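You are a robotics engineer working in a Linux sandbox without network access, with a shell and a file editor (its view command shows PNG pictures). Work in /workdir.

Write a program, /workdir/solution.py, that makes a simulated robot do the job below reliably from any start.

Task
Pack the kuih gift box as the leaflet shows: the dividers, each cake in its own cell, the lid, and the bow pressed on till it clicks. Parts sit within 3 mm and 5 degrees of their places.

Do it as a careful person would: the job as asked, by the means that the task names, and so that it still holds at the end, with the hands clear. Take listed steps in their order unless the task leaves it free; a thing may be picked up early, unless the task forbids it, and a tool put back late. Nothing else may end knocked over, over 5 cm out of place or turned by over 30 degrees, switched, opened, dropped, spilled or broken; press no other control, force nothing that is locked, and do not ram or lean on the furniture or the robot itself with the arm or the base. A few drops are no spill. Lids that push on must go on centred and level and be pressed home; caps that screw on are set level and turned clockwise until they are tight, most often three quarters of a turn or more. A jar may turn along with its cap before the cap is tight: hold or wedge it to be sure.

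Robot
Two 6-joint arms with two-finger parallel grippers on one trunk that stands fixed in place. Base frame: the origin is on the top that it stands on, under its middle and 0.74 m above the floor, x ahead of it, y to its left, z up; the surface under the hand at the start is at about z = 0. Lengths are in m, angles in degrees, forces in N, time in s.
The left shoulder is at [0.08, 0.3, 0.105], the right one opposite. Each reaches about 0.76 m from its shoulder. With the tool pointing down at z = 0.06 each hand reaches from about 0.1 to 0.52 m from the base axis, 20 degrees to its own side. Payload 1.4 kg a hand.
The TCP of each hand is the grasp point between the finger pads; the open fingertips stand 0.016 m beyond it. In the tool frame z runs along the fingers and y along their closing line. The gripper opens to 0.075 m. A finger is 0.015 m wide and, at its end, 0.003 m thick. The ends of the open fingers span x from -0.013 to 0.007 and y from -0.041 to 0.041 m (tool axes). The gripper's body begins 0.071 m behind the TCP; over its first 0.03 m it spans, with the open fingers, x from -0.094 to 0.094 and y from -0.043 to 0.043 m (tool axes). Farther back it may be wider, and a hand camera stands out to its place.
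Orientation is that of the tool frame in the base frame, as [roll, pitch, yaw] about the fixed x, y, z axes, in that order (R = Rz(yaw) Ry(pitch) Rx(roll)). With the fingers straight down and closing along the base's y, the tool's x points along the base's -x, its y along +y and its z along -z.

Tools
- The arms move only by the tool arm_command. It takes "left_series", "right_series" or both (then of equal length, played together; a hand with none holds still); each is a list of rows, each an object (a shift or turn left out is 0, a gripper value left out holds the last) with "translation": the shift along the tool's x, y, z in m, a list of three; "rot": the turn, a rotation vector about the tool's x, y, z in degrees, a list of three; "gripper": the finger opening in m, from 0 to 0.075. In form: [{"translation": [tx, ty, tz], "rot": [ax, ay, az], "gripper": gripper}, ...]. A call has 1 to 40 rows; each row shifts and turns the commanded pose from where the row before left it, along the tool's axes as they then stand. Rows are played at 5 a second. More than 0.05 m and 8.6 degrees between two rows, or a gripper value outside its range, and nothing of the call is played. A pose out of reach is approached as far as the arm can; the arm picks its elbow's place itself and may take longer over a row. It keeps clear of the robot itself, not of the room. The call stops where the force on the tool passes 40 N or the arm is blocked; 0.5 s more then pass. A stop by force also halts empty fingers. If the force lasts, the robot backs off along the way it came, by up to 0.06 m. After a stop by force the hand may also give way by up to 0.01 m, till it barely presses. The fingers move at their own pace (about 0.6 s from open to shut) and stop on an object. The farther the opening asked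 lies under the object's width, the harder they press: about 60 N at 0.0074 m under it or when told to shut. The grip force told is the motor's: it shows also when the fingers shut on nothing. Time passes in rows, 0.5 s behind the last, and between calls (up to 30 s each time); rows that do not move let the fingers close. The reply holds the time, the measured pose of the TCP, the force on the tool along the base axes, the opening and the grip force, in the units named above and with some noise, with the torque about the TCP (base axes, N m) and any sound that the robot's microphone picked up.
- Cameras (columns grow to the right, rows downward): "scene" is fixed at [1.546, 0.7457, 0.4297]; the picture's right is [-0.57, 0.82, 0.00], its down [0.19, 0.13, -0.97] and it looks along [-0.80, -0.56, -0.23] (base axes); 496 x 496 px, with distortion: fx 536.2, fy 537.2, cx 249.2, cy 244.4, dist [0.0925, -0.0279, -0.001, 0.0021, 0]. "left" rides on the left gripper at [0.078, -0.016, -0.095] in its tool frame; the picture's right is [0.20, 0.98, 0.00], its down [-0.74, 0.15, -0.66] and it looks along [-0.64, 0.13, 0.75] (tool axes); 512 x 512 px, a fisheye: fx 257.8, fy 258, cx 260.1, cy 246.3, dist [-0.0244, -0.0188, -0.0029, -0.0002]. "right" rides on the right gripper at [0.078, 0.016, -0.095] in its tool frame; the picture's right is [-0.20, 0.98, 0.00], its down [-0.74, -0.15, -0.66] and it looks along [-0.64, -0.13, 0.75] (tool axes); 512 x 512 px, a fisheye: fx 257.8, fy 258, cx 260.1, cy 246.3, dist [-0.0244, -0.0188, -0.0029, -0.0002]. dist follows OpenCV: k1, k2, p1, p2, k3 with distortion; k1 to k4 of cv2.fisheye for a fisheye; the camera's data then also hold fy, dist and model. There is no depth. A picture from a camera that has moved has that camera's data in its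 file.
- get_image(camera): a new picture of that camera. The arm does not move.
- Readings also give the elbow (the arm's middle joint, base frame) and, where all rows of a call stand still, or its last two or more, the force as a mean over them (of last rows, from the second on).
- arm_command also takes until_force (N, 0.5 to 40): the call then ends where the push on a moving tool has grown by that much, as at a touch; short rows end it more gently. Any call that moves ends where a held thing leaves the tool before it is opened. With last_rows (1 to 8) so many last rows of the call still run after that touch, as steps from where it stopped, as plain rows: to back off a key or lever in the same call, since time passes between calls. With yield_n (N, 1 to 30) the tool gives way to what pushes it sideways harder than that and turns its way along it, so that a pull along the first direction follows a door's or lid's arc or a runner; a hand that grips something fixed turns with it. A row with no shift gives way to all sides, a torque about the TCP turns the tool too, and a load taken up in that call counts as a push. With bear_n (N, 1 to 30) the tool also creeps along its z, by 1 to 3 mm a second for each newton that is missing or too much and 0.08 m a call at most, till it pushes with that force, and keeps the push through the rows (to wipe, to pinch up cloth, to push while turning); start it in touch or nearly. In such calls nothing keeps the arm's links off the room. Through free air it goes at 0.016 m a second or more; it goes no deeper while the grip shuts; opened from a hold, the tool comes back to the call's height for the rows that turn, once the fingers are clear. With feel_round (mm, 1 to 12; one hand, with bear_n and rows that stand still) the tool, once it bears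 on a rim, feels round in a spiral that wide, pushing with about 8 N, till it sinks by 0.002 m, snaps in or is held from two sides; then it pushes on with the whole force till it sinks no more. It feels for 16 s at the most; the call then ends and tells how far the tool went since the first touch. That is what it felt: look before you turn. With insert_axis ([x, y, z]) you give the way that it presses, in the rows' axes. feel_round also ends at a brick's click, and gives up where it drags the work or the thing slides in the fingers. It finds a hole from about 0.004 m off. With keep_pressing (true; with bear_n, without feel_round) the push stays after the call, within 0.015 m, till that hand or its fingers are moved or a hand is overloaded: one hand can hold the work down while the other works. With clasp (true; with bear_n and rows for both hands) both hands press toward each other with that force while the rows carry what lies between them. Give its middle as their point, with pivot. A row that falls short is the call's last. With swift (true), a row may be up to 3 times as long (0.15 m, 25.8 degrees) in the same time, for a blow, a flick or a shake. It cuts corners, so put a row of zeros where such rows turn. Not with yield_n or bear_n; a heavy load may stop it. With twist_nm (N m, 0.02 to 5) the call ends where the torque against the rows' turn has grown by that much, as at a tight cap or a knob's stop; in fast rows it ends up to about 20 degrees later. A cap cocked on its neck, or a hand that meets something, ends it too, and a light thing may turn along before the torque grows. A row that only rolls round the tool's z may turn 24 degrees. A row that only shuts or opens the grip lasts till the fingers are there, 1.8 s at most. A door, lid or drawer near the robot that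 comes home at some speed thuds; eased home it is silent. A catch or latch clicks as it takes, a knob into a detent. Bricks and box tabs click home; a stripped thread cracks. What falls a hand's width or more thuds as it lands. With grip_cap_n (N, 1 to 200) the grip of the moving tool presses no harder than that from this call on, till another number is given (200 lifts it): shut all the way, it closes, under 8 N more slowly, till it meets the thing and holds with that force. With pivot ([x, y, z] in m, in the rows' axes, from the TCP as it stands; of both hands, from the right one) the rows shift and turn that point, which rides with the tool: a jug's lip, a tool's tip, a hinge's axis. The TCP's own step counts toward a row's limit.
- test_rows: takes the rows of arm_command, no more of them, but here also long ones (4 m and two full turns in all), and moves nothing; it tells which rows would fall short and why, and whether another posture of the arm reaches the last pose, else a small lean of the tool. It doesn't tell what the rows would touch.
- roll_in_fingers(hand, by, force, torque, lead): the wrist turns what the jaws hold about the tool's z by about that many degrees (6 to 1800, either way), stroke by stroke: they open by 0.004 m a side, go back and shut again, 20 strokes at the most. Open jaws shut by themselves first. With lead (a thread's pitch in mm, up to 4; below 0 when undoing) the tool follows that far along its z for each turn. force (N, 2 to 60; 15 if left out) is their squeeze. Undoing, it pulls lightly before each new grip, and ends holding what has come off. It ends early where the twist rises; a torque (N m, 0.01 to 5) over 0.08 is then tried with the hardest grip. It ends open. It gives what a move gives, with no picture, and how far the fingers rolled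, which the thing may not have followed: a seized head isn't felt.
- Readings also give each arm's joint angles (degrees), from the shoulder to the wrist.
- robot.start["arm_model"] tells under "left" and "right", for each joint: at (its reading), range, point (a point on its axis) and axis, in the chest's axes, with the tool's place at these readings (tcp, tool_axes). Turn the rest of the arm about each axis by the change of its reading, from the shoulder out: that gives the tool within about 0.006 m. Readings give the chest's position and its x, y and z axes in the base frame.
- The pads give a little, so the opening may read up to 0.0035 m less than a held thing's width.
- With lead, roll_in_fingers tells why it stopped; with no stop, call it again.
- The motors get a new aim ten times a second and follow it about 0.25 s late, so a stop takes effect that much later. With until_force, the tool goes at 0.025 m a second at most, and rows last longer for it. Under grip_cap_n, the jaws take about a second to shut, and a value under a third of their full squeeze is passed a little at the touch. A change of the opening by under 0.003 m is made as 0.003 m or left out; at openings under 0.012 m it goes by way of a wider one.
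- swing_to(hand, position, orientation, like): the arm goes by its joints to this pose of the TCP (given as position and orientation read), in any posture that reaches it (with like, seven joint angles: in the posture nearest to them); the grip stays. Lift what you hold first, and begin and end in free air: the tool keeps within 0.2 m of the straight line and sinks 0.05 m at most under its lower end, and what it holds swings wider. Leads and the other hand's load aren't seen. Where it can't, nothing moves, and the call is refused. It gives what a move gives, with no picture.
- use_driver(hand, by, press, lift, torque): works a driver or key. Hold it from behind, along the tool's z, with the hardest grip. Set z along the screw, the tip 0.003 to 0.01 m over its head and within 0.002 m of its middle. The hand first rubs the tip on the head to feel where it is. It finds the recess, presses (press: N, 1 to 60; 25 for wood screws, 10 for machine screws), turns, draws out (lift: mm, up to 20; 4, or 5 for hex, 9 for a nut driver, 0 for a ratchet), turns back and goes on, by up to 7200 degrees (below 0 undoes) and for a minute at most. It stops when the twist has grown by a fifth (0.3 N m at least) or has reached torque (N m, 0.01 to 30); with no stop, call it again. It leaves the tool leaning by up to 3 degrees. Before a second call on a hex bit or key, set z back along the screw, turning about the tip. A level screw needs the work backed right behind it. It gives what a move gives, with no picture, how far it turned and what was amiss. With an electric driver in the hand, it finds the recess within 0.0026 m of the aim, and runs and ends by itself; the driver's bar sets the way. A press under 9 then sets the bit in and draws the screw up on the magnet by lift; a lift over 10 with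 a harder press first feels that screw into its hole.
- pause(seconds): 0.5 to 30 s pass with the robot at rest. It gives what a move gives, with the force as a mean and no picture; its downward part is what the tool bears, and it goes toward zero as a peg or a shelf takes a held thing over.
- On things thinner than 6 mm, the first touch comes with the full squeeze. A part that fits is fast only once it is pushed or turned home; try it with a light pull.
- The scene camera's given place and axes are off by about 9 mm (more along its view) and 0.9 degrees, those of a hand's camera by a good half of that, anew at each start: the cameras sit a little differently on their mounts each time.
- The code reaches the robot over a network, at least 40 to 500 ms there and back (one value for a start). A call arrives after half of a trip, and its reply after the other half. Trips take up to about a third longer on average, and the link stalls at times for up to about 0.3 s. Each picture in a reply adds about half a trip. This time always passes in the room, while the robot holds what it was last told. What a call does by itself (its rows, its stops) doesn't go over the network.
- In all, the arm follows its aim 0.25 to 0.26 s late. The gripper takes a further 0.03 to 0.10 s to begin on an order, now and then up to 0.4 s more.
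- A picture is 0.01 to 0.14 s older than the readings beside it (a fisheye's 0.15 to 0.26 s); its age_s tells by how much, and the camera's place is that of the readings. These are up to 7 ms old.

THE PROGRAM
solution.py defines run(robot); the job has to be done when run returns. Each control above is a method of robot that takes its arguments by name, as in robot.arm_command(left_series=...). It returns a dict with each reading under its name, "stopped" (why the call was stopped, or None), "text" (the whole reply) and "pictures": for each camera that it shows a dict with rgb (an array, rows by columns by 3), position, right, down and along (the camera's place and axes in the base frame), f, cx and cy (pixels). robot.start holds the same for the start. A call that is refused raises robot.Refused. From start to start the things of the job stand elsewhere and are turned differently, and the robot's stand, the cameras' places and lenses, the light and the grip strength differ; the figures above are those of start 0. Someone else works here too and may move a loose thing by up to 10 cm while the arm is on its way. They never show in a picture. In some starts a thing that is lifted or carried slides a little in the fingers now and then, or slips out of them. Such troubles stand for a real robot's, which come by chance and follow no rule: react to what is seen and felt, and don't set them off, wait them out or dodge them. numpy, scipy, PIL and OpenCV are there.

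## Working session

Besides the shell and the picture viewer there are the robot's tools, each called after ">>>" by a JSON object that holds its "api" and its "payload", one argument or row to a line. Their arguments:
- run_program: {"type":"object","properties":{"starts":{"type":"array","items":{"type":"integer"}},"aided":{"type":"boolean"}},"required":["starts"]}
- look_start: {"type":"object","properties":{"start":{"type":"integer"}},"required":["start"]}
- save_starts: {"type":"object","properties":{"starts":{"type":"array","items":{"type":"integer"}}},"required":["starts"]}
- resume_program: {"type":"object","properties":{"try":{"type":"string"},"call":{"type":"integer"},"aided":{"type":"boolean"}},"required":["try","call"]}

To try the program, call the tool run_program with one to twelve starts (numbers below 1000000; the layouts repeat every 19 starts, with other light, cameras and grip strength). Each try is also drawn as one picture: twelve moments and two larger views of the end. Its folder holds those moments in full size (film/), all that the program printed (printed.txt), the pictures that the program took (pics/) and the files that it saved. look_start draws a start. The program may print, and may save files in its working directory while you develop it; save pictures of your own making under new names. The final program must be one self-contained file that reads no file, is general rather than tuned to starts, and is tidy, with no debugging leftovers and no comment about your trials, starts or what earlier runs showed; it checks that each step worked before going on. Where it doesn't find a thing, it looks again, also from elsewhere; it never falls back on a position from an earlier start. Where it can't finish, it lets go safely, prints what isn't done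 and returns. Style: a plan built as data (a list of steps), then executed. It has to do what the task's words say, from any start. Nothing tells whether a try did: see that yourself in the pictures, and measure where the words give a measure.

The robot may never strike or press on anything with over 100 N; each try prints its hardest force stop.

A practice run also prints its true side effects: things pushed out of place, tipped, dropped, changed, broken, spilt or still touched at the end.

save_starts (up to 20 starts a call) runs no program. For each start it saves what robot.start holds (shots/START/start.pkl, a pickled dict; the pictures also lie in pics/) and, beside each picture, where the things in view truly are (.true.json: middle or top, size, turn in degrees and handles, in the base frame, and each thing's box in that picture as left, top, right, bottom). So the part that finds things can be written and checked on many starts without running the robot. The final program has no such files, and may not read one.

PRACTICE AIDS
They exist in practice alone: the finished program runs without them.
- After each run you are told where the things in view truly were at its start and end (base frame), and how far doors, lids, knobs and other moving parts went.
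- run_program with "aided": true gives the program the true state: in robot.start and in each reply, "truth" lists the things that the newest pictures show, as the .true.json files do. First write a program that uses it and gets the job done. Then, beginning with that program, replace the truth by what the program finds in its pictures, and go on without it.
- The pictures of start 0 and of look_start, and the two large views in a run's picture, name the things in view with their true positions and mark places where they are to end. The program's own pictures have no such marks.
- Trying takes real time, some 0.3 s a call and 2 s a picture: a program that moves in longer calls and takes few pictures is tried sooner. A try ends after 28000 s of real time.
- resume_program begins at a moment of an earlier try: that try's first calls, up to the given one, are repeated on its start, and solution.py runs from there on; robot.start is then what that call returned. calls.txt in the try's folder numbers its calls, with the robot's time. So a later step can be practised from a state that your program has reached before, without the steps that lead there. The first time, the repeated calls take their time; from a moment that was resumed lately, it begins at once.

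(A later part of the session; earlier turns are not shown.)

```bash
cd /workdir/dev; cat src/a_geometry.py src/b_things.py
```

```text
import contextlib
import functools
import itertools
from dataclasses import dataclass

import cv2
import numpy as np
from scipy.sparse.csgraph import dijkstra
from scipy.spatial import ConvexHull
from scipy.spatial.transform import Rotation

DEBUG = False
MM = 0.001
DEG = np.pi / 180


# ---------------------------------------------------------------- rigid motions

def frame(p=(0, 0, 0), R=np.eye(3)):
    """The 4 x 4 pose with origin p and axes R; either may be a stack."""
    p, R = np.asarray(p, float), np.asarray(R, float)
    T = np.zeros(np.broadcast_shapes(p.shape[:-1], R.shape[:-2]) + (4, 4))
    T[..., :3, :3], T[..., :3, 3], T[..., 3, 3] = R, p, 1
    return T


def about(axis, angle):
    """The turn about the x, y or z axis (0, 1, 2), as a pose."""
    angle = np.asarray(angle, float)
    T, i, j = np.zeros(angle.shape + (4, 4)), (axis + 1) % 3, (axis + 2) % 3
    T[..., axis, axis] = T[..., 3, 3] = 1
    T[..., i, i] = T[..., j, j] = np.cos(angle)
    T[..., j, i], T[..., i, j] = np.sin(angle), -np.sin(angle)
    return T


def shift(x=0., y=0., z=0.):
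    return frame(np.stack(np.broadcast_arrays(x, y, z), -1))


def flat(x, y, yaw=0., z=0.):
    return shift(x, y, z) @ about(2, yaw)


def yaw_of(T):
    return np.arctan2(T[..., 1, 0], T[..., 0, 0])


def inv(T):
    R = np.swapaxes(T[..., :3, :3], -1, -2)
    return frame(-(R @ T[..., :3, 3:])[..., 0], R)


def apply(T, points):
    """Points (n x 3) carried by a pose, or by each of a stack of poses."""
    return np.asarray(points) @ np.swapaxes(T[..., :3, :3], -1, -2) + T[..., None, :3, 3]


def twist(x):
    """The pose for six numbers: a shift and a rotation vector."""
    x = np.array(x, float)
    return frame(x[..., :3], Rotation.from_rotvec(x[..., 3:]).as_matrix())


def untwist(T):
    return np.concatenate([T[..., :3, 3], Rotation.from_matrix(T[..., :3, :3]).as_rotvec()], -1)


def apart(a, b):
    """The distance and the angle between two poses."""
    step = untwist(inv(a) @ b)
    return np.array([norm(step[:3]), norm(step[3:])])


def adjoint(T):
    """Carries a small twist from a pose's own axes to its parent's."""
    R, A = T[:3, :3], np.zeros((6, 6))
    A[:3, :3], A[3:, 3:], A[:3, 3:] = R, R, np.cross(T[:3, 3], R.T).T
    return A


def norm(v):
    return np.linalg.norm(v, axis=-1)


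def unit(v):
    return v / (norm(v)[..., None] + 1e-12)


def wrap(angle, period=2 * np.pi):
    return (angle + period / 2) % period - period / 2


def spread(*values):
    """Six standard deviations, given in mm and degrees."""
    return np.array(values) * np.repeat([MM, DEG], 3)


def covariance(sigma):
    """From standard deviations, or from a matrix whose columns are independent ways to be off."""
    return sigma @ sigma.T if sigma.ndim == 2 else np.diag(sigma ** 2)


# ---------------------------------------------------------------- shapes

class Shape:
    """A union of convex solids, each given as (stuff, corners in mm[, whether its outline is used])."""

    def __init__(self, solids):
        self.solids = solids
        self.stuff = np.array([STUFF.index(solid[0]) for solid in solids])
        self.corners = [np.array(solid[1], float) * MM for solid in solids]
        planes, edges, owners = [], [], []
        for k, (solid, V) in enumerate(zip(solids, self.corners)):
            hull = ConvexHull(V)
            planes.append(np.unique(hull.equations.round(6) + 0., axis=0))
            for i, (triangle, neighbours) in enumerate(zip(hull.simplices, hull.neighbors)):
                for corner, j in enumerate(neighbours):
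                    a, b = hull.equations[[i, j], :3]
                    if j > i and a @ b < .9999:
                        edges.append([*V[np.delete(triangle, corner)], a, b])
                        owners.append(k)
        self.planes = np.array([np.resize(p, (max(map(len, planes)), 4)) for p in planes])
        self.edges, self.owners = np.array(edges), np.array(owners)
        self.traced = np.array([len(solid) < 3 or solid[2] for solid in solids])
        every = np.concatenate(self.corners)
        self.low, self.high = every.min(0), every.max(0)
        self.middle, self.radius = (self.low + self.high) / 2, norm(self.high - self.low) / 2

    def hit(self, eye, rays):
        """How far along each ray the shape begins (inf if it is missed), and the stuff met there."""
        far, stuff = np.full(len(rays), np.inf), np.zeros(len(rays), int)
        near = norm(np.cross(self.middle - eye, unit(rays))) < self.radius
        if near.any():
            slope = np.tensordot(rays[near], self.planes[..., :3], (1, 2))
            t = -(self.planes @ np.r_[eye, 1]) / np.where(slope == 0, 1e-12, slope)
            enter, leave = np.where(slope < 0, t, 0).max(-1), np.where(slope >= 0, t, np.inf).min(-1)
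            enter = np.where((enter < leave) & (enter > 0), enter, np.inf)
            far[near], stuff[near] = enter.min(1), self.stuff[enter.argmin(1)]
        return far, stuff

    def gap(self, pose, balls):
        """The least room between the shape and each set of balls (x, y, z, radius), never overstated."""
        local = (balls[..., :3] - pose[:3, 3]) @ pose[:3, :3]
        far = norm(np.maximum(abs(local - self.middle) - (self.high - self.low) / 2, 0))
        near = far < balls[..., 3] + .03
        if near.any():
            sides = (np.tensordot(local[near], self.planes[..., :3], (1, 2)) + self.planes[..., 3]).max(-1).min(-1)
            far[near] = np.where(far[near] > 0, np.maximum(far[near], sides), sides)
        return (far - balls[..., 3]).min(-1)

    def squeezed(self, axis, scale):
        """The shape as it is when it has given way along an axis."""
        squeeze = np.eye(3) + (scale - 1) * np.outer(axis, axis)
        return Shape([(stuff, np.array(corners) @ squeeze, *rest) for stuff, corners, *rest in self.solids])

    def balls(self):
        """Small balls strung along the shape's edges."""
        points = np.concatenate([np.linspace(a, b, int(norm(b - a) / .015) + 2) for a, b in self.edges[:, :2]])
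        points = points[np.unique((points / .008).round(), axis=0, return_index=True)[1]]
        return np.insert(points, 3, MM, 1)


def carry(T, balls):
    centres = apply(T, balls[:, :3])
    return np.concatenate([centres, np.broadcast_to(balls[:, 3:], centres.shape[:-1] + (1,))], -1)


def between(start, end, parts):
    """Poses at these parts of the straight way from one pose to another."""
    parts = np.asarray(parts, float)[:, None]
    turn = twist(parts * untwist(frame(R=end[:3, :3] @ start[:3, :3].T)))[:, :3, :3]
    return frame(start[:3, 3] + parts * (end - start)[:3, 3], turn @ start[:3, :3])


def brick(xs, ys, zs):
    return list(itertools.product(xs, ys, zs))


def lathe(profile, sides=16):
    """Corners of a round solid with this (radius, height) profile."""
    angles = np.arange(sides) * 2 * np.pi / sides
    grow = 2 / (1 + np.cos(np.pi / sides))
    return [(grow * r * np.cos(a), grow * r * np.sin(a), z) for r, z in profile for a in angles]


def slab(half, corner, zs):
    """Corners of a square layer with cut corners."""
    return [(sx * x, sy * y, z) for sx, sy, z in brick((1, -1), (1, -1), zs)
            for x, y in ((half, half - corner), (half - corner, half))]


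def fourfold(solids):
    return [(stuff, apply(about(2, k * np.pi / 2), corners), *rest)
            for k in range(4) for stuff, corners, *rest in solids]
# Colours as they look where the table has the first of them.
COLOUR = dict(table=(185, 150, 140), far=(170, 168, 152), hand=(55, 52, 50), card=(50, 47, 44), floor=(58, 55, 52),
              rib=(140, 122, 75), wood=(100, 70, 36), lemon=(165, 122, 38), white=(175, 168, 152),
              gold=(175, 130, 45), steel=(130, 122, 115), leaf=(58, 98, 35), pink=(205, 100, 135),
              yellow=(160, 115, 30), blue=(78, 98, 158), green=(74, 135, 48), red=(160, 40, 28),
              rice=(125, 122, 102), shade=(60, 55, 45), ribbon=(32, 100, 55), paper=(205, 203, 190), print=(95, 92, 82))
STUFF = list(COLOUR)

PITCH = 61 * MM            # from cell to cell of the box
FLOOR = 6 * MM             # top of the box's floor
RIM = 38 * MM
LENGTH = 179 * MM          # of a divider
HEIGHT = 22 * MM
LID_SEAT = 26 * MM         # the lid's lower edge when it is on
LID_TOP = 16 * MM
STUD_FOOT = 17.6 * MM      # where the bow rests, over the lid's lower edge


def box_shape():
    wall = [(x, side * y, z) for side in (1, -1) for z in (3, 37.5) for x, y in ((90, 90), (92.6, 91), (91.8, 91.8))]
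    ribs = [('rib', [(x, slot + side * y, z) for x in (85.2, 90)
                     for y, z in ((2.1, 6), (5, 6), (2.1, 24.8), (4.4, 29.8), (5, 29.8))])
            for slot in (-30.5, 30.5) for side in (1, -1)]
    return Shape([('floor', brick((-90, 90), (-90, 90), (0, 6)), False)] + fourfold([('card', wall)] + ribs))


def divider_shape(stuff):
    return Shape([(stuff, [(side * x, y, z) for side in (1, -1) for y in (-1.5, 1.5)
                           for x, z in ((87, 0), (89.5, 2.3), (89.5, 20.5), (88, 22))])])


def rack_shape():
    blocks = [('wood', brick((x - 8, x + 8), (y - 5, y + 5), (6, 13.5)), False) for x in (-65, 65) for y in (-48, -16, 16, 48)]
    return Shape([('wood', brick((-76.4, 76.4), (-62.8, 55.8), (0, 6)))] + blocks)


def cake_shape(*layers):
    return Shape([(stuff, slab(16, 2.1, zs)) for stuff, zs in layers])


def on_leaflet(u, v, out=0):
    """The point u mm from the leaflet's left edge and v mm up from its foot; x points out of its face."""
    return out - .485 * v, u - 214, .875 * v


STEP_PICTURES = [[(u + 102.5 * (k % 4), v - 88 * (k // 4)) for u, v in ((46, 249), (98, 237), (77, 191), (24, 207))]
                 for k in range(7)]
PICTURES = STEP_PICTURES + [[(90, 87), (158, 72), (133, 12), (66, 32)], [(283, 12), (352, 12), (352, 81), (283, 81)]]


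def leaflet_shape():
    board = [on_leaflet(*corner) for corner in brick((0, 428), (0, 303), (-3, 0))]
    return Shape([('paper', board)] + [('print', [on_leaflet(u, v, out) for u, v in picture for out in (0, .3)])
                                       for picture in PICTURES])


# A finger from its tip back: tool z, x of its back edge, and y of its inner and outer faces (mm).
FINGER = [(14, -1, .2, 2.7), (8, -10, .2, 3.8), (0, -17, .2, 5.3), (-9, -25.6, .8, 6.7), (-16, -31.7, 1.2, 8.7),
          (-28, -43, 2, 13.8), (-40, -52, 2.5, 18.7), (-49, -58, 2.5, 22.5), (-72, -75, 2.5, 24)]
FRONT = 7                  # tool x of the fingers' front faces (mm)


@functools.lru_cache(64)
def hand_shape(opening):
    """The gripper at an opening given in mm."""
    fingers = [('hand', [(x, side * (opening / 2 + y), z) for z, back, inner, outer in FINGER[i:i + 2]
                         for x, y in ((FRONT, 0), (FRONT, outer), (back, inner), (back, inner + 1))], i < 7)
               for side in (1, -1) for i in range(len(FINGER) - 1)]
    return Shape(fingers + [('hand', brick((-90, 8), (-70, 70), (-112, -64)), False),
                            ('hand', brick((-70, -7), (-32, 32), (-220, -112)), False)])


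@functools.lru_cache(64)
def hand_balls(opening, camera_y):
    """Balls (x, y, z, radius) that fill the gripper and its camera at an opening given in mm."""
    table, balls = np.array(FINGER, float)[::-1], []
    for z in (13, 8, 2, -5, -13, -23, -36, -52):
        back, outer = (np.interp(z, table[:, 0], table[:, column]) for column in (1, 3))
        for x, r in ((FRONT - outer / 2, outer / 2), ((FRONT + back) / 2, outer / 3), (back + 2, 2)):
            balls += [(x, side * (opening / 2 + r), z, r) for side in (1, -1)]
    balls += [(x, y, -88, 24) for x in (-68, -44, -20) for y in (-35, 0, 35)]
    balls += [(-44, 0, -125, 36), (-44, 0, -166, 42), (-80, 0, -166, 32)]
    balls += [(78, camera_y, -95, 16), (88, camera_y, -107, 16), (52, camera_y, -112, 11), (26, camera_y / 2, -122, 11), (4, 0, -128, 14)]
    return np.array(balls) * MM


SHAPES = {
    'box': box_shape(),
    'yellow divider': divider_shape('lemon'),
    'white divider': divider_shape('white'),
    'rack': rack_shape(),
    'leaflet': leaflet_shape(),
    'tray': Shape([('leaf', brick((-102, 102), (-102, 102), (0, 3.3)))] + fourfold(
        [('steel', [(x, side * (x - 2), z) for side in (1, -1) for x, z in ((102, 0), (102, 4), (109, 11), (112, 10))])])),
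    'pink cake': cake_shape(('pink', (0, 28))),
    'yellow cake': cake_shape(('yellow', (0, 28))),
    'blue cake': cake_shape(('blue', (0, 10)), ('rice', (10, 16)), ('blue', (16, 28))),
    'green cake': cake_shape(('rice', (0, 16)), ('green', (16, 28))),
    'red cake': Shape([('red', lathe([(15.9, 0), (17.5, 8), (16.7, 15), (13.4, 21), (5, 26)]))]),
    'lid': Shape(fourfold([('gold', [(x, side * x, z) for x in (88.8, 92.9) for side in (1, -1) for z in (16, 16.3)])])
                 + [('gold', lathe([(14.2, 16), (14.2, 17.6)])), ('gold', lathe([(7.8, 17.6), (7.8, 31.3), (6.8, 32.3)]))]),
    'bow': Shape([('ribbon', lathe([(12.3, 0), (12.3, 17.2)])),
                  ('ribbon', lathe([(18, 17.2), (22.7, 22), (22.6, 27), (17, 32), (8, 36.8)]))]),
}

SLOTS = [('yellow divider', -48), ('yellow divider', -16), ('white divider', 16), ('white divider', 48)]
SHAPES['full rack'] = Shape(SHAPES['rack'].solids + [(stuff, np.add(corners, (0, y, 6)))
                                                     for kind, y in SLOTS for stuff, corners in SHAPES[kind].solids])

# The turn after which a thing looks the same again, where that is not a quarter turn.
PERIODS = {'yellow divider': 180, 'white divider': 180, 'rack': 360, 'leaflet': 360, 'red cake': 15, 'bow': 15}

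# In its cell a cake's sides are in the shade, and its top is what shows.
TOPS = {tint + ' cake': Shape([(tint, slab(16, 2.1, (27.5, 28))), ('shade', slab(16, 2.1, (0, 27.5)), False)])
        for tint in ('pink', 'yellow', 'blue', 'green')}

# What an arm has to keep clear of, where that is more than the eye makes out.
BULKS = {
    'lid': Shape([('gold', brick((-97, 97), (-97, 97), (0, 16))), ('gold', lathe([(8, 16), (8, 32)], 8))]),
    'leaflet': Shape([('paper', [on_leaflet(u, v, 2) for u in (-4, 432) for v in (0, 307)] + brick([-195], (-216, 216), [0])),
                      ('far', brick((-400, -245), (-1500, 1500), (0, 1500)))]),
    'red cake': Shape([('red', lathe([(17.5, 0), (17.5, 26)], 8))]),
    'bow': Shape([('ribbon', lathe([(12.3, 0), (22.7, 20), (22.7, 30), (8, 37)], 8))]),
}
BULKS = SHAPES | BULKS
TRUNK = Shape([('hand', np.add(lathe([(50, 0), (50, 120)], 8), (30, 20, 0))),
               ('hand', np.add(lathe([(50, 120), (60, 900)], 8), (30, 20, 0)))]
              + [('hand', brick((0, 120), (y - 60, y + 60), (0, 90))) for y in (-300, 300)])


def square(half, z, count=4):
    """Points spread along the sides of a square."""
    side = [(half, y, z) for y in np.linspace(-half, half, 2 * count + 1)[1::2]]
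    return np.concatenate([apply(about(2, k * np.pi / 2), side) for k in range(4)])


def ring(radius, z, count=12):
    return lathe([(radius, z)], count)


def cake_look(tint):
    return 0, [(tint, True, ring(7, 22, 6)), (tint, False, ring(36, 14))]


def divider_look(tint):
    along = np.linspace(-70, 70, 8)
    return 180, [(tint, True, [(0, 0, 14)]), (tint, True, brick(along, [0], [14])),
                 (tint, False, brick(along, (-25, 25), [14])), (tint, False, brick((-115, 115), [0], [14]))]


# How each kind is first spotted: the turn after which it repeats (0: no turn is tried), and rows of
# (tint, whether these points have it, points in mm). The first row holds for any turn.
LOOKS = {
    'box': (0, [('dark', True, ring(75, 25)), ('dark', False, ring(145, 19, 24))]),
    'tray': (90, [('green', True, ring(40, 4) + ring(90, 4)), ('green', True, square(90, 4, 6)),
                  ('green', False, square(125, 8, 6))]),
    'full rack': (360, [('yellow', True, ring(30, 10)), ('yellow', True, brick((-50, -25, 0, 25, 50), (-48, -16), [20])),
                        ('pale', True, brick((-70, -35, 0, 35, 70), (16, 48), [22])),
                        ('table', True, brick((-115, 115), (-48, 0, 48), [10]) + brick((-50, 0, 50), (-90, 90), [8]))]),
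    'lid': (90, [('yellow', True, ring(3, 24, 4)), ('gilt', True, square(91, 16, 8)), ('gilt', False, square(55, 16))]),
    'leaflet': (360, [('paper', True, [(-5, 0, 25)]), ('table', True, [(25, y, 0) for y in range(-200, 201, 50)]),
                      ('paper', False, [on_leaflet(*np.mean(picture, 0)) for picture in PICTURES]),
                      ('paper', True, [on_leaflet(*np.mean(picture, 0) + (du, 0)) for picture in PICTURES
                                       for du in (-50, 50)])]),
    'bow': (0, [('ribbon', True, ring(10, 25, 6)), ('ribbon', False, ring(42, 20))]),
    'green cake': (0, [('green', True, ring(7, 28, 6)), ('pale', True, brick([17], (-8, 0, 8), (5, 9, 13))),
                       ('bright', True, ring(7, 28, 6))]),
    **{tint + ' cake': cake_look(tint) for tint in ('pink', 'yellow', 'blue', 'red')},
    'yellow divider': divider_look('yellow'),
    'white divider': divider_look('pale'),
}
# The tint of each stuff, and the share of its pixels that usually shows it.
TINT_OF = dict(card=('dark', .7), lemon=('yellow', .9), white=('pale', .55), gold=('gilt', .55), leaf=('green', .7),
               pink=('pink', .55), yellow=('yellow', .95), blue=('blue', .9), green=('green', .9), rice=('pale', .7),
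               red=('red', .85), ribbon=('ribbon', .8), paper=('pale', .95))
```

```bash
cd /workdir/dev; cat src/e_eye.py src/f_arm.py src/g_world.py
```

```text
IN_PADS = spread(3, .4, 3, .5, 3, .5)           # how far a held thing may slide unnoticed, in the tool's axes


class Thing(Node):
    """A thing on the table. Its pose counts once it is found; it is missed while it is not seen where it was."""

    def __init__(self, belief, kind):
        super().__init__(belief, None, np.eye(4), np.zeros(6))
        self.kind, self.shape, self.bulk = kind, SHAPES[kind], BULKS[kind]
        self.found, self.missed, self.seen, self.merit = False, False, -2, 0.
        self.family, self.home = kind.split()[-1], None
        self.period = PERIODS.get(kind, 90) * DEG

    def put(self, parent, pose, sigma):
        super().put(parent, pose, sigma)
        self.shape = (TOPS if isinstance(parent, Thing) and self.kind in TOPS else SHAPES)[self.kind]

    def play(self):
        """The ways in which a held thing may slide in the pads, in its own axes; the lid may also spin."""
        return np.c_[adjoint(inv(self.local)) * IN_PADS, spread(.3, .3, .3, .1, .1, 3 * (self.kind == 'lid')) * np.eye(6)]

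    def squeeze(self, opening):
        """A cake or the bow gives way between the pads."""
        if self.family in ('cake', 'bow'):
            shape = SHAPES[self.kind]
            self.shape = shape.squeezed(self.local[1, :3], np.clip(opening / 2 / shape.high[1], .5, 1))


GROUND = Shape([('table', brick((-1500, 1500), (-1500, 1500), (-10, 0)))])
WOBBLE = spread(.6, .6, .6, .15, .15, .15)      # what the arm's model leaves unexplained in a new posture
BLUR = spread(.25, .25, .25, .12, .12, .12)     # what a match gets wrong however clear the picture is
NUDGE = spread(3, 3, .3, .1, .1, 3)             # how far a resting thing may have been pushed unnoticed


class Eye:
    """One hand's tool and camera as nodes of the filter."""

    def __init__(self, belief, side, start):
        self.belief, self.side = belief, side
        self.chain = Chain(start['arm_model'][side], np.round(start['chest position'], 3))
        picture = start['pictures'][side]
        axes = np.array([picture['right'], picture['down'], picture['along']]).T
        read = self.told(start)
        self.flange = Flange(belief, self.chain, self.chain.joints(read))
        self.tool = Node(belief, self.flange, np.eye(4), WOBBLE)
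        mount = inv(read) @ frame(picture['position'], Rotation.from_matrix(axes).as_matrix())
        self.camera = Node(belief, self.tool, mount, spread(3.5, 3.5, 3.5, .5, .5, .5))
        self.opening, self.balance, self.view = start[side + '_width'], PALETTE[0], None

    def told(self, reply):
        turn = Rotation.from_euler('xyz', reply[self.side + '_orientation'], degrees=True)
        return frame(reply[self.side + '_position'], turn.as_matrix())

    def moved(self, q):
        """Takes in new motor angles: the gears' play changes sides and the unexplained error fades."""
        flange, change = self.flange, q - self.flange.q
        flange.q, flange.lash = q, np.clip(flange.lash - change[0], -flange.LASH, flange.LASH)
        keep = np.exp(-norm(change) / .6)
        self.tool.local = twist(keep * untwist(self.tool.local))
        self.belief.loosen(self.tool, WOBBLE * np.sqrt(1 - keep ** 2), keep)

    def take(self, picture, empty):
        """Makes a picture the current view; empty fingers in it tell how the camera sits."""
        self.view = View(picture, self.camera.pose, self.balance)
        self.balance, hand = self.view.balance, hand_shape(round(self.opening / MM * 2) / 2)
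        self.fingers = None
        if empty:
            self.fingers = match = self.match(self.tool, hand, [], spread(.3, .3, .3, .1, .1, .1))
            if match.share > .5:
                self.accept(self.tool, match, spread(.5, .3, .5, .5, .5, .5))
        self.view.cover(hand, inv(self.camera.local))

    def relation(self, node):
        """How a node's pose as the camera sees it depends on the filter's state."""
        return adjoint(inv(node.pose)) @ (node.jacobian() - self.camera.jacobian())

    def scene(self, things):
        seen_from = inv(self.camera.pose)
        return [(GROUND, seen_from)] + [(thing.shape, seen_from @ thing.pose) for thing in things]

    def match(self, node, shape, others, slack):
        J = self.relation(node)
        doubt = J @ self.belief.cover @ J.T + covariance(slack)
        return Match(self.view, shape, inv(self.camera.pose) @ node.pose, doubt, self.scene(others))

    def accept(self, node, match, blur=BLUR, slack=None):
        """Feeds a match to the filter. One that disagrees with it is put down to the thing having moved."""
        J, soften = self.relation(node), np.linalg.inv(np.eye(6) + match.weight * blur ** 2)
        weight, pull = soften @ match.weight, soften @ match.pull
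        doubt = J @ self.belief.cover @ J.T
        scaled = np.linalg.solve(np.eye(6) + weight @ doubt, pull)
        rest = match.offset - doubt @ scaled
        match.surprise = scaled @ doubt @ scaled + rest @ weight @ rest
        if slack is not None and match.surprise > 20:
            self.belief.loosen(node, slack)
        self.belief.fuse(J, weight, pull)
# ---------------------------------------------------------------- moving

class Setback(Exception):
    """A move or a check did not go as meant; the things in doubt are looked for and the step is tried afresh."""

    def __init__(self, what, *doubted):
        super().__init__(what)
        self.doubted = doubted


FRICTION = np.array([.14, .35, .13, .2, .22, .17]) * DEG     # how far each joint trails its command
STIFFNESS = 550                                              # of the arm in touch (N a metre)


class Arm(Eye):
    """One arm. Poses are true ones in the base frame, except aim: the commanded pose, as the robot reads it."""

    def __init__(self, robot, belief, side):
        super().__init__(belief, side, robot.start)
        self.robot, self.aim, self.lead = robot, self.told(robot.start), np.zeros(6)
        self.held, self.reply, self.clicks, self.shunned = None, robot.start, 0, []
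        self.camera_y = round(self.camera.local[1, 3] / MM)

    @property
    def q(self):
        return self.flange.q

    @property
    def pose(self):
        return self.tool.pose

    @property
    def force(self):
        return np.array(self.reply.get(self.side + '_mean force', self.reply[self.side + '_ft_force']))

    @property
    def squeeze(self):
        return self.reply[self.side + '_grip_force']

    def joints_for(self, poses):
        return self.flange.joints_for(poses)

    def strain(self, q):
        """How awkward each posture is: 0 at best, infinite where a joint is at its end or the reach runs out."""
        room = np.minimum(q - self.chain.low, self.chain.high - q) / DEG
        room[..., 2] = np.minimum(room[..., 2], (q[..., 2] / DEG - 10) / 2)
        dislike = sum(6 * np.exp(-(norm(q - shunned) / .25) ** 2) for shunned in self.shunned)
        return np.where(room.min(-1) > 1, (4 / (np.maximum(room, 1) + 3)).sum(-1) - .4 + dislike, np.inf)

    def balls(self, q, opening=None):
        """Balls that fill the hand and the arm's links in each posture."""
        opening = self.opening if opening is None else opening
        hand = carry(self.flange.pose_at(q), hand_balls(round(opening / MM), self.camera_y))
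        parts = np.array([0, .4, .7, 1, 1.2, 1.45, 1.7, 2, 2.5])
        links = np.maximum(1 - abs(parts[:, None] - np.arange(4)), 0) @ self.chain.links(q)
        radii = np.broadcast_to(np.array([50, 40, 40, 55, 65, 55, 45, 42, 42])[:, None] * MM, links.shape[:-1] + (1,))
        return np.concatenate([hand, np.concatenate([links, radii], -1)], -2)

    def send(self, poses, grip=None, **options):
        """Commands these poses, one a row; tells why the robot stopped short, if it did."""
        steps = untwist(inv(np.r_[[self.aim], poses[:-1]]) @ poses)
        rows = [dict(translation=step[:3].tolist(), rot=(step[3:] / DEG).tolist()) for step in steps]
        if grip is not None:
            rows[0]['gripper'] = float(np.clip(grip, 0, .075))
        for first in range(0, len(rows), 40):
            self.reply = self.robot.arm_command(**{self.side + '_series': rows[first:first + 40]}, **options)
            self.aim = poses[min(first + 40, len(rows)) - 1]
            self.moved(self.chain.joints(self.told(self.reply)))
            self.opening = self.reply[self.side + '_width']
            self.clicks += any(sound in str(self.reply.get('heard')) for sound in ('snap', 'click'))
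            balked = 'out of reach' in self.reply['text']
            if balked:
                self.shunned.append(self.chain.joints(poses[-1]))
            if self.reply['stopped'] or balked:
                self.aim, self.lead = self.told(self.reply), np.zeros(6)
                return self.reply['stopped'] or 'out of reach'

    def follow(self, path, stride, free=False, **options):
        """Moves through these postures by at most stride a row, leading each joint by its friction."""
        path = np.r_[[self.q], path]
        fine = np.concatenate([np.linspace(a, b, 12)[1:] for a, b in zip(path, path[1:])])
        start, leads = self.chain.joints(self.aim), [self.lead]
        for change in np.diff(fine, axis=0, prepend=path[:1]):
            leads.append(np.clip(leads[-1] + 3 * change, -FRICTION, FRICTION))
        fine = np.r_[[start], fine + leads[1:] + np.linspace(1, 0, len(fine))[:, None] * (start - self.q - self.lead)]
        poses = self.chain.tool(fine)
        steps = untwist(inv(poses[:-1]) @ poses[1:])
        way = np.r_[0, np.cumsum(np.maximum(norm(steps[:, :3]) / stride,
                                            norm(steps[:, 3:]) / min(stride * 5, 7.5 * DEG)) + 1e-9)]
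        marks = np.linspace(0, way[-1], int(way[-1]) + 2)[1:]
        if way[-1] > 2:
            marks = np.r_[marks[0] / 3, marks[:-1], marks[-1] - marks[0] / 3, marks[-1]]
        rows = np.stack([np.interp(marks, way, joint) for joint in fine.T], -1)
        rows = np.r_[rows, rows[-1:].repeat(2 * free, 0)]
        self.lead = leads[-1]
        stopped = self.send(self.chain.tool(rows), **options)
        if free and not stopped:
            self.aim = self.chain.tool(rows[-1] + .3 * (self.q + self.lead - rows[-1]))
        return stopped

    def line(self, *goals, stride=.01, **options):
        """Moves the tool straight to each of these poses in turn."""
        poses = [between(a, b, np.linspace(0, 1, 9)[1:]) for a, b in zip([self.pose, *goals], goals)]
        path = self.joints_for(np.concatenate(poses) @ inv(self.tool.local))
        if (path[:, 2] < 2 * DEG).any() or (path < self.chain.low).any() or (path > self.chain.high).any():
            raise Setback('the way is out of reach')
        return self.follow(path, stride, **options)

    def miss(self, goal, lever=.04):
        """How far the tool is from a pose; height counts half, a turn as it shows at the end of the lever."""
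        return np.hypot(norm((goal - self.pose)[:3, 3] * [1, 1, .5]), lever * apart(goal, self.pose)[1])

    def settle(self, goal, within=.8 * MM, lever=.04):
        """Brings the tool to rest closely at a pose in free air."""
        for _ in range(5):
            if self.miss(goal, lever) < within:
                return
            if self.line(goal, free=True) or (self.pose - goal)[2, 3] > 5 * MM and self.force[2] > 10:
                raise Setback('the hand met something')

    def press(self, force):
        """Leans straight down, harder and harder, till the tool bears this force or something clicks."""
        clicks = self.clicks
        for _ in range(16):
            depth = np.clip((force + 2 - self.force[2]) / STIFFNESS, 3 * MM, 8 * MM)
            if self.send((shift(z=-depth) @ self.aim)[None].repeat(3, 0)) or self.clicks > clicks or self.force[2] > force:
                break
        self.send(between(self.aim, shift(z=-2 * MM) @ self.told(self.reply), [.25, .5, .75, 1]))
        return self.clicks > clicks

    def grip(self, opening, force=200):
        """Moves the fingers till they rest, pressing with no more than this force."""
        self.send(self.aim[None].repeat(2 if force > 8 else 5, 0), grip=opening, grip_cap_n=force)
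        for _ in range(4):
            before = self.opening
            if abs(before - opening) < 1.6 * MM or self.squeeze > min(force, 40) * .7:
                break
            self.send(self.aim[None].repeat(2, 0))
            if abs(self.opening - before) < .4 * MM:
                break
# ---------------------------------------------------------------- the table

STOCK = ['box', 'tray', 'rack', 'leaflet', 'lid', 'bow', 'red cake'] + 2 * [
    'yellow divider', 'white divider', 'pink cake', 'yellow cake', 'blue cake', 'green cake']
CELL = 6 * MM
GRID = np.stack(np.meshgrid(np.arange(-.05, 1.05, CELL), np.arange(-.75, .75, CELL), indexing='ij'), -1)
ROUGH = spread(15, 15, .5, .1, .1, 12)          # how well a thing's pose is known when it is first spotted
ASKEW = spread(3, 3, 3, 3, 3, 3)
IN_SLOTS = spread(.4, 1.5, 3, 1, 2, 1)
SNUG = spread(.3, .3, .3, .1, .1, .3)


class World:
    """Both arms, and everything on the table as far as it is known."""

    def __init__(self, robot):
        self.robot, self.belief = robot, Belief()
        self.arms = [Arm(robot, self.belief, side) for side in ('left', 'right')]
        self.things = [Thing(self.belief, kind) for kind in STOCK]
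        self.box, self.tray, self.rack, self.leaflet, self.lid, self.bow = self.things[:6]
        self.probe = Node(self.belief, None, np.eye(4), ROUGH)
        self.bare = np.zeros(GRID.shape[:2], bool)
        self.looks = 0

    def found(self, *but):
        return [thing for thing in self.things if thing.found and thing not in but]

    def other(self, arm):
        return self.arms[arm is self.arms[0]]

    def look(self, arm, *wanted):
        """Takes a picture with this hand, follows the things that are known and seeks those that are not.

        Tells whether the wanted things were all seen in it.
        """
        arm.take(self.robot.get_image(camera=arm.side)['pictures'][arm.side], arm.held is None)
        self.looks += 1
        self.mask_robot(arm)
        if arm.held:
            arm.held.squeeze(arm.opening)
        eye = arm.camera.pose[:3, 3]
        things = [thing for thing in self.things if not self.covered(thing)]
        for thing in sorted(things, key=lambda t: (t is not self.box, -t.shape.radius / norm(t.pose[:3, 3] - eye))):
            if thing.found:
                self.track(arm, thing, thing in wanted)
        for thing in things:
            if not thing.found:
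                self.seek(arm, thing, .64)
            elif (thing.missed or thing in wanted and thing.merit < .8) and thing.parent is None:
                self.seek(arm, thing, max(.72, thing.merit + .06))
        self.chart(arm)
        return all(thing.seen == self.looks for thing in wanted)

    def mask_robot(self, arm):
        view, seen_from, other = arm.view, inv(arm.camera.pose), self.other(arm)
        view.cover(TRUNK, seen_from)
        for *centre, radius in carry(seen_from, other.balls(other.q)):
            size = np.arcsin(min((radius + .012) / norm(centre), 1)) * view.focus[0] * 1.15
            cv2.circle(view.clear, view.project(np.array(centre)).round().astype(int).tolist(), int(size), 0, -1)

    def judge(self, arm, node, shape, others, slack):
        """Matches a shape near a node's pose, and rates the match by its edges and its tints."""
        match = arm.match(node, shape, others, slack)
        pose = inv(arm.camera.pose) @ node.pose @ twist(match.offset)
        match.area, match.agrees = arm.view.agreement(shape, pose, arm.scene(others))
        match.merit = min((match.share + min(match.agrees, .9)) / 2, match.share + .17) * (match.length > 60)
        return match

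    def blur(self, thing):
        return BLUR * (8 if thing in (self.tray, self.rack, self.leaflet) else 1)

    def covered(self, thing):
        return self.lid.parent is self.box and self.box in (thing, thing.parent) and thing not in (self.lid, self.bow)

    def holder(self, thing):
        return next((arm for arm in self.arms if arm.held is thing), None)

    def slack(self, thing):
        """How far a thing may have moved unnoticed, by where it is."""
        if self.holder(thing):
            return thing.play()
        return dict(divider=IN_SLOTS, lid=ASKEW, bow=ASKEW).get(thing.family, NUDGE) if thing.parent is self.box else NUDGE

    def track(self, arm, thing, wanted):
        """Refines a thing's pose if the picture shows it, and marks it as missed if it should but does not."""
        slack = self.slack(thing)
        match = self.judge(arm, thing, thing.shape, self.found(thing), slack / 3)
        believed = best = thing.local
        for sunk in (0, .009, .018) if self.holder(thing) else (0,):
            if wanted and match.merit < (.65 if sunk else .8):
                thing.local = believed @ shift(z=-sunk)
                wide = self.judge(arm, thing, thing.shape, self.found(thing), 2.5 * slack)
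                if wide.merit > max(match.merit + .1, .72) and wide.length > .6 * match.length:
                    match, best = wide, thing.local
                    self.belief.loosen(thing, 2.5 * slack)
        thing.local = best
        thing.merit = match.merit
        if match.merit > .62 or match.share > .45 + 30 / (match.length + 1):
            arm.accept(thing, match, self.blur(thing), slack)
            thing.missed, thing.seen = False, self.looks
        elif match.area > 400 and match.length > 90 and match.merit < .45 or match.area > 150 and match.agrees < .25:
            thing.missed = thing is not self.leaflet

    def unexplained(self, arm, thing, others):
        """The pixels that show neither the robot nor a known thing that could be taken for this one."""
        view, clear = arm.view, arm.view.clear
        view.clear = clear.copy()
        for known in others:
            if not known.missed and known not in (self.box, self.lid) and (known is not self.tray or 'cake' not in thing.kind):
                view.cover(known.shape, inv(arm.camera.pose) @ known.pose, 2)
        free, view.clear = view.clear, clear
        return free

    def places(self, step):
        places = GRID[::step, ::step].reshape(-1, 2)
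        if self.leaflet.found:
            places = places[(places - self.leaflet.pose[:2, 3]) @ self.leaflet.pose[:2, 0] > -.25]
        return places

    def seek(self, arm, thing, least):
        """Looks for a thing anywhere in the picture, and takes the best match with more than the least merit."""
        kind = 'full rack' if thing is self.rack else thing.kind
        if 'divider' in kind and not self.rack.found or 'cake' in kind and not self.tray.found:
            return
        others = [other for other in self.found(thing) if other.parent is not thing]
        shape, look, best = SHAPES[kind], LOOKS[kind], None
        places = self.places(3 if thing is self.leaflet else 2 if thing in (self.box, self.tray) else 1)
        for pose, score in arm.view.spot(look, arm.camera.pose, self.unexplained(arm, thing, others), places, 4):
            if norm(pose[:3, 3] - arm.camera.pose[:3, 3]) > .8 or thing is self.leaflet and score < .68:
                continue
            for turn in [0] if look[0] or kind in ('bow', 'red cake') else [0, 30, 60]:
                guess = pose @ flat(0, 0, turn * DEG, self.level(kind, pose))
                self.probe.put(None, guess, ROUGH)
                match = self.judge(arm, self.probe, shape, others, SNUG)
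                fit = guess @ twist(match.offset)
                if DEBUG and kind in DEBUG:
                    print('   seek', kind, fit[:2, 3].round(2), 'sc %.2f sh %.2f len %d area %d agr %.2f' % (score, match.share, match.length, match.area, match.agrees))
                if match.merit > least and not any(twin.kind == kind and norm((twin.pose - fit)[:3, 3]) < .015 for twin in others):
                    least, best = match.merit, (guess, match)
            if least > .88:
                break
        if best:
            known, yaw = thing.found, yaw_of(thing.pose)
            thing.put(None, best[0], ROUGH)
            arm.accept(thing, best[1], self.blur(thing))
            if known:
                thing.relabel(np.round((yaw - yaw_of(thing.pose)) / thing.period) * thing.period)
            thing.found, thing.missed, thing.seen, thing.merit = True, False, self.looks, least
            if thing is self.rack and not known:
                self.fill_rack()

    def fill_rack(self):
        for kind, y in SLOTS:
            divider = next(thing for thing in self.things if thing.kind == kind and not thing.found)
            divider.put(self.rack, self.rack.pose @ shift(0, y * MM, 6 * MM), spread(2, .5, .3, .5, .1, .3))
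            divider.found = True

    def level(self, kind, pose):
        """The height of what a thing of this kind stands on at this place."""
        for holder, height in ((self.tray, 4 * MM), (self.box, FLOOR)):
            if holder.found and holder.kind != kind and (abs((inv(holder.pose) @ pose)[:2, 3]) < holder.shape.high[0]).all():
                return height
        return 0.

    def chart(self, arm):
        """Notes the spots of the table that this picture shows to be bare."""
        if any(thing.seen == self.looks for thing in self.things):
            points = apply(inv(arm.camera.pose), np.insert(GRID, 2, 0, -1))
            bare = cv2.erode(arm.view.tints['table'] * arm.view.clear, np.ones((5, 5)))
            self.bare |= (arm.view.sample(bare, arm.view.project(points)) > .8) & (norm(points) < .7)

    @staticmethod
    def cells(points):
        """Where points lie on the grid, as pixels."""
        return ((points[..., :2] - GRID[0, 0]) / CELL)[..., ::-1]

    def floor_plan(self, *but, balls=()):
        """For each spot of the grid, how far it is from the table's edge, the things on it and these balls."""
        table, taken = self.bare.astype(np.uint8), np.zeros(self.bare.shape, np.uint8)
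        for thing in self.found():
            for corners in thing.bulk.corners:
                hull = cv2.convexHull(self.cells(apply(thing.pose, corners)).round().astype(np.int32))
                cv2.fillConvexPoly(table, hull, int(thing is not self.leaflet))
                if thing not in but and thing.parent not in but:
                    cv2.fillConvexPoly(taken, hull, 1)
        for ball in balls:
            if ball[2] - ball[3] < RIM + 8 * MM:
                cv2.circle(taken, self.cells(ball).round().astype(int).tolist(), round(ball[3] / CELL), 1, -1)
        table = cv2.morphologyEx(table, cv2.MORPH_CLOSE, np.ones((15, 15)))
        taken[TRUNK.gap(np.eye(4), np.insert(GRID, [2, 2], .02, -1)[..., None, :]) < 0] = 1
        return cv2.distanceTransform(table * (1 - taken), cv2.DIST_L2, 5) * CELL - CELL
```

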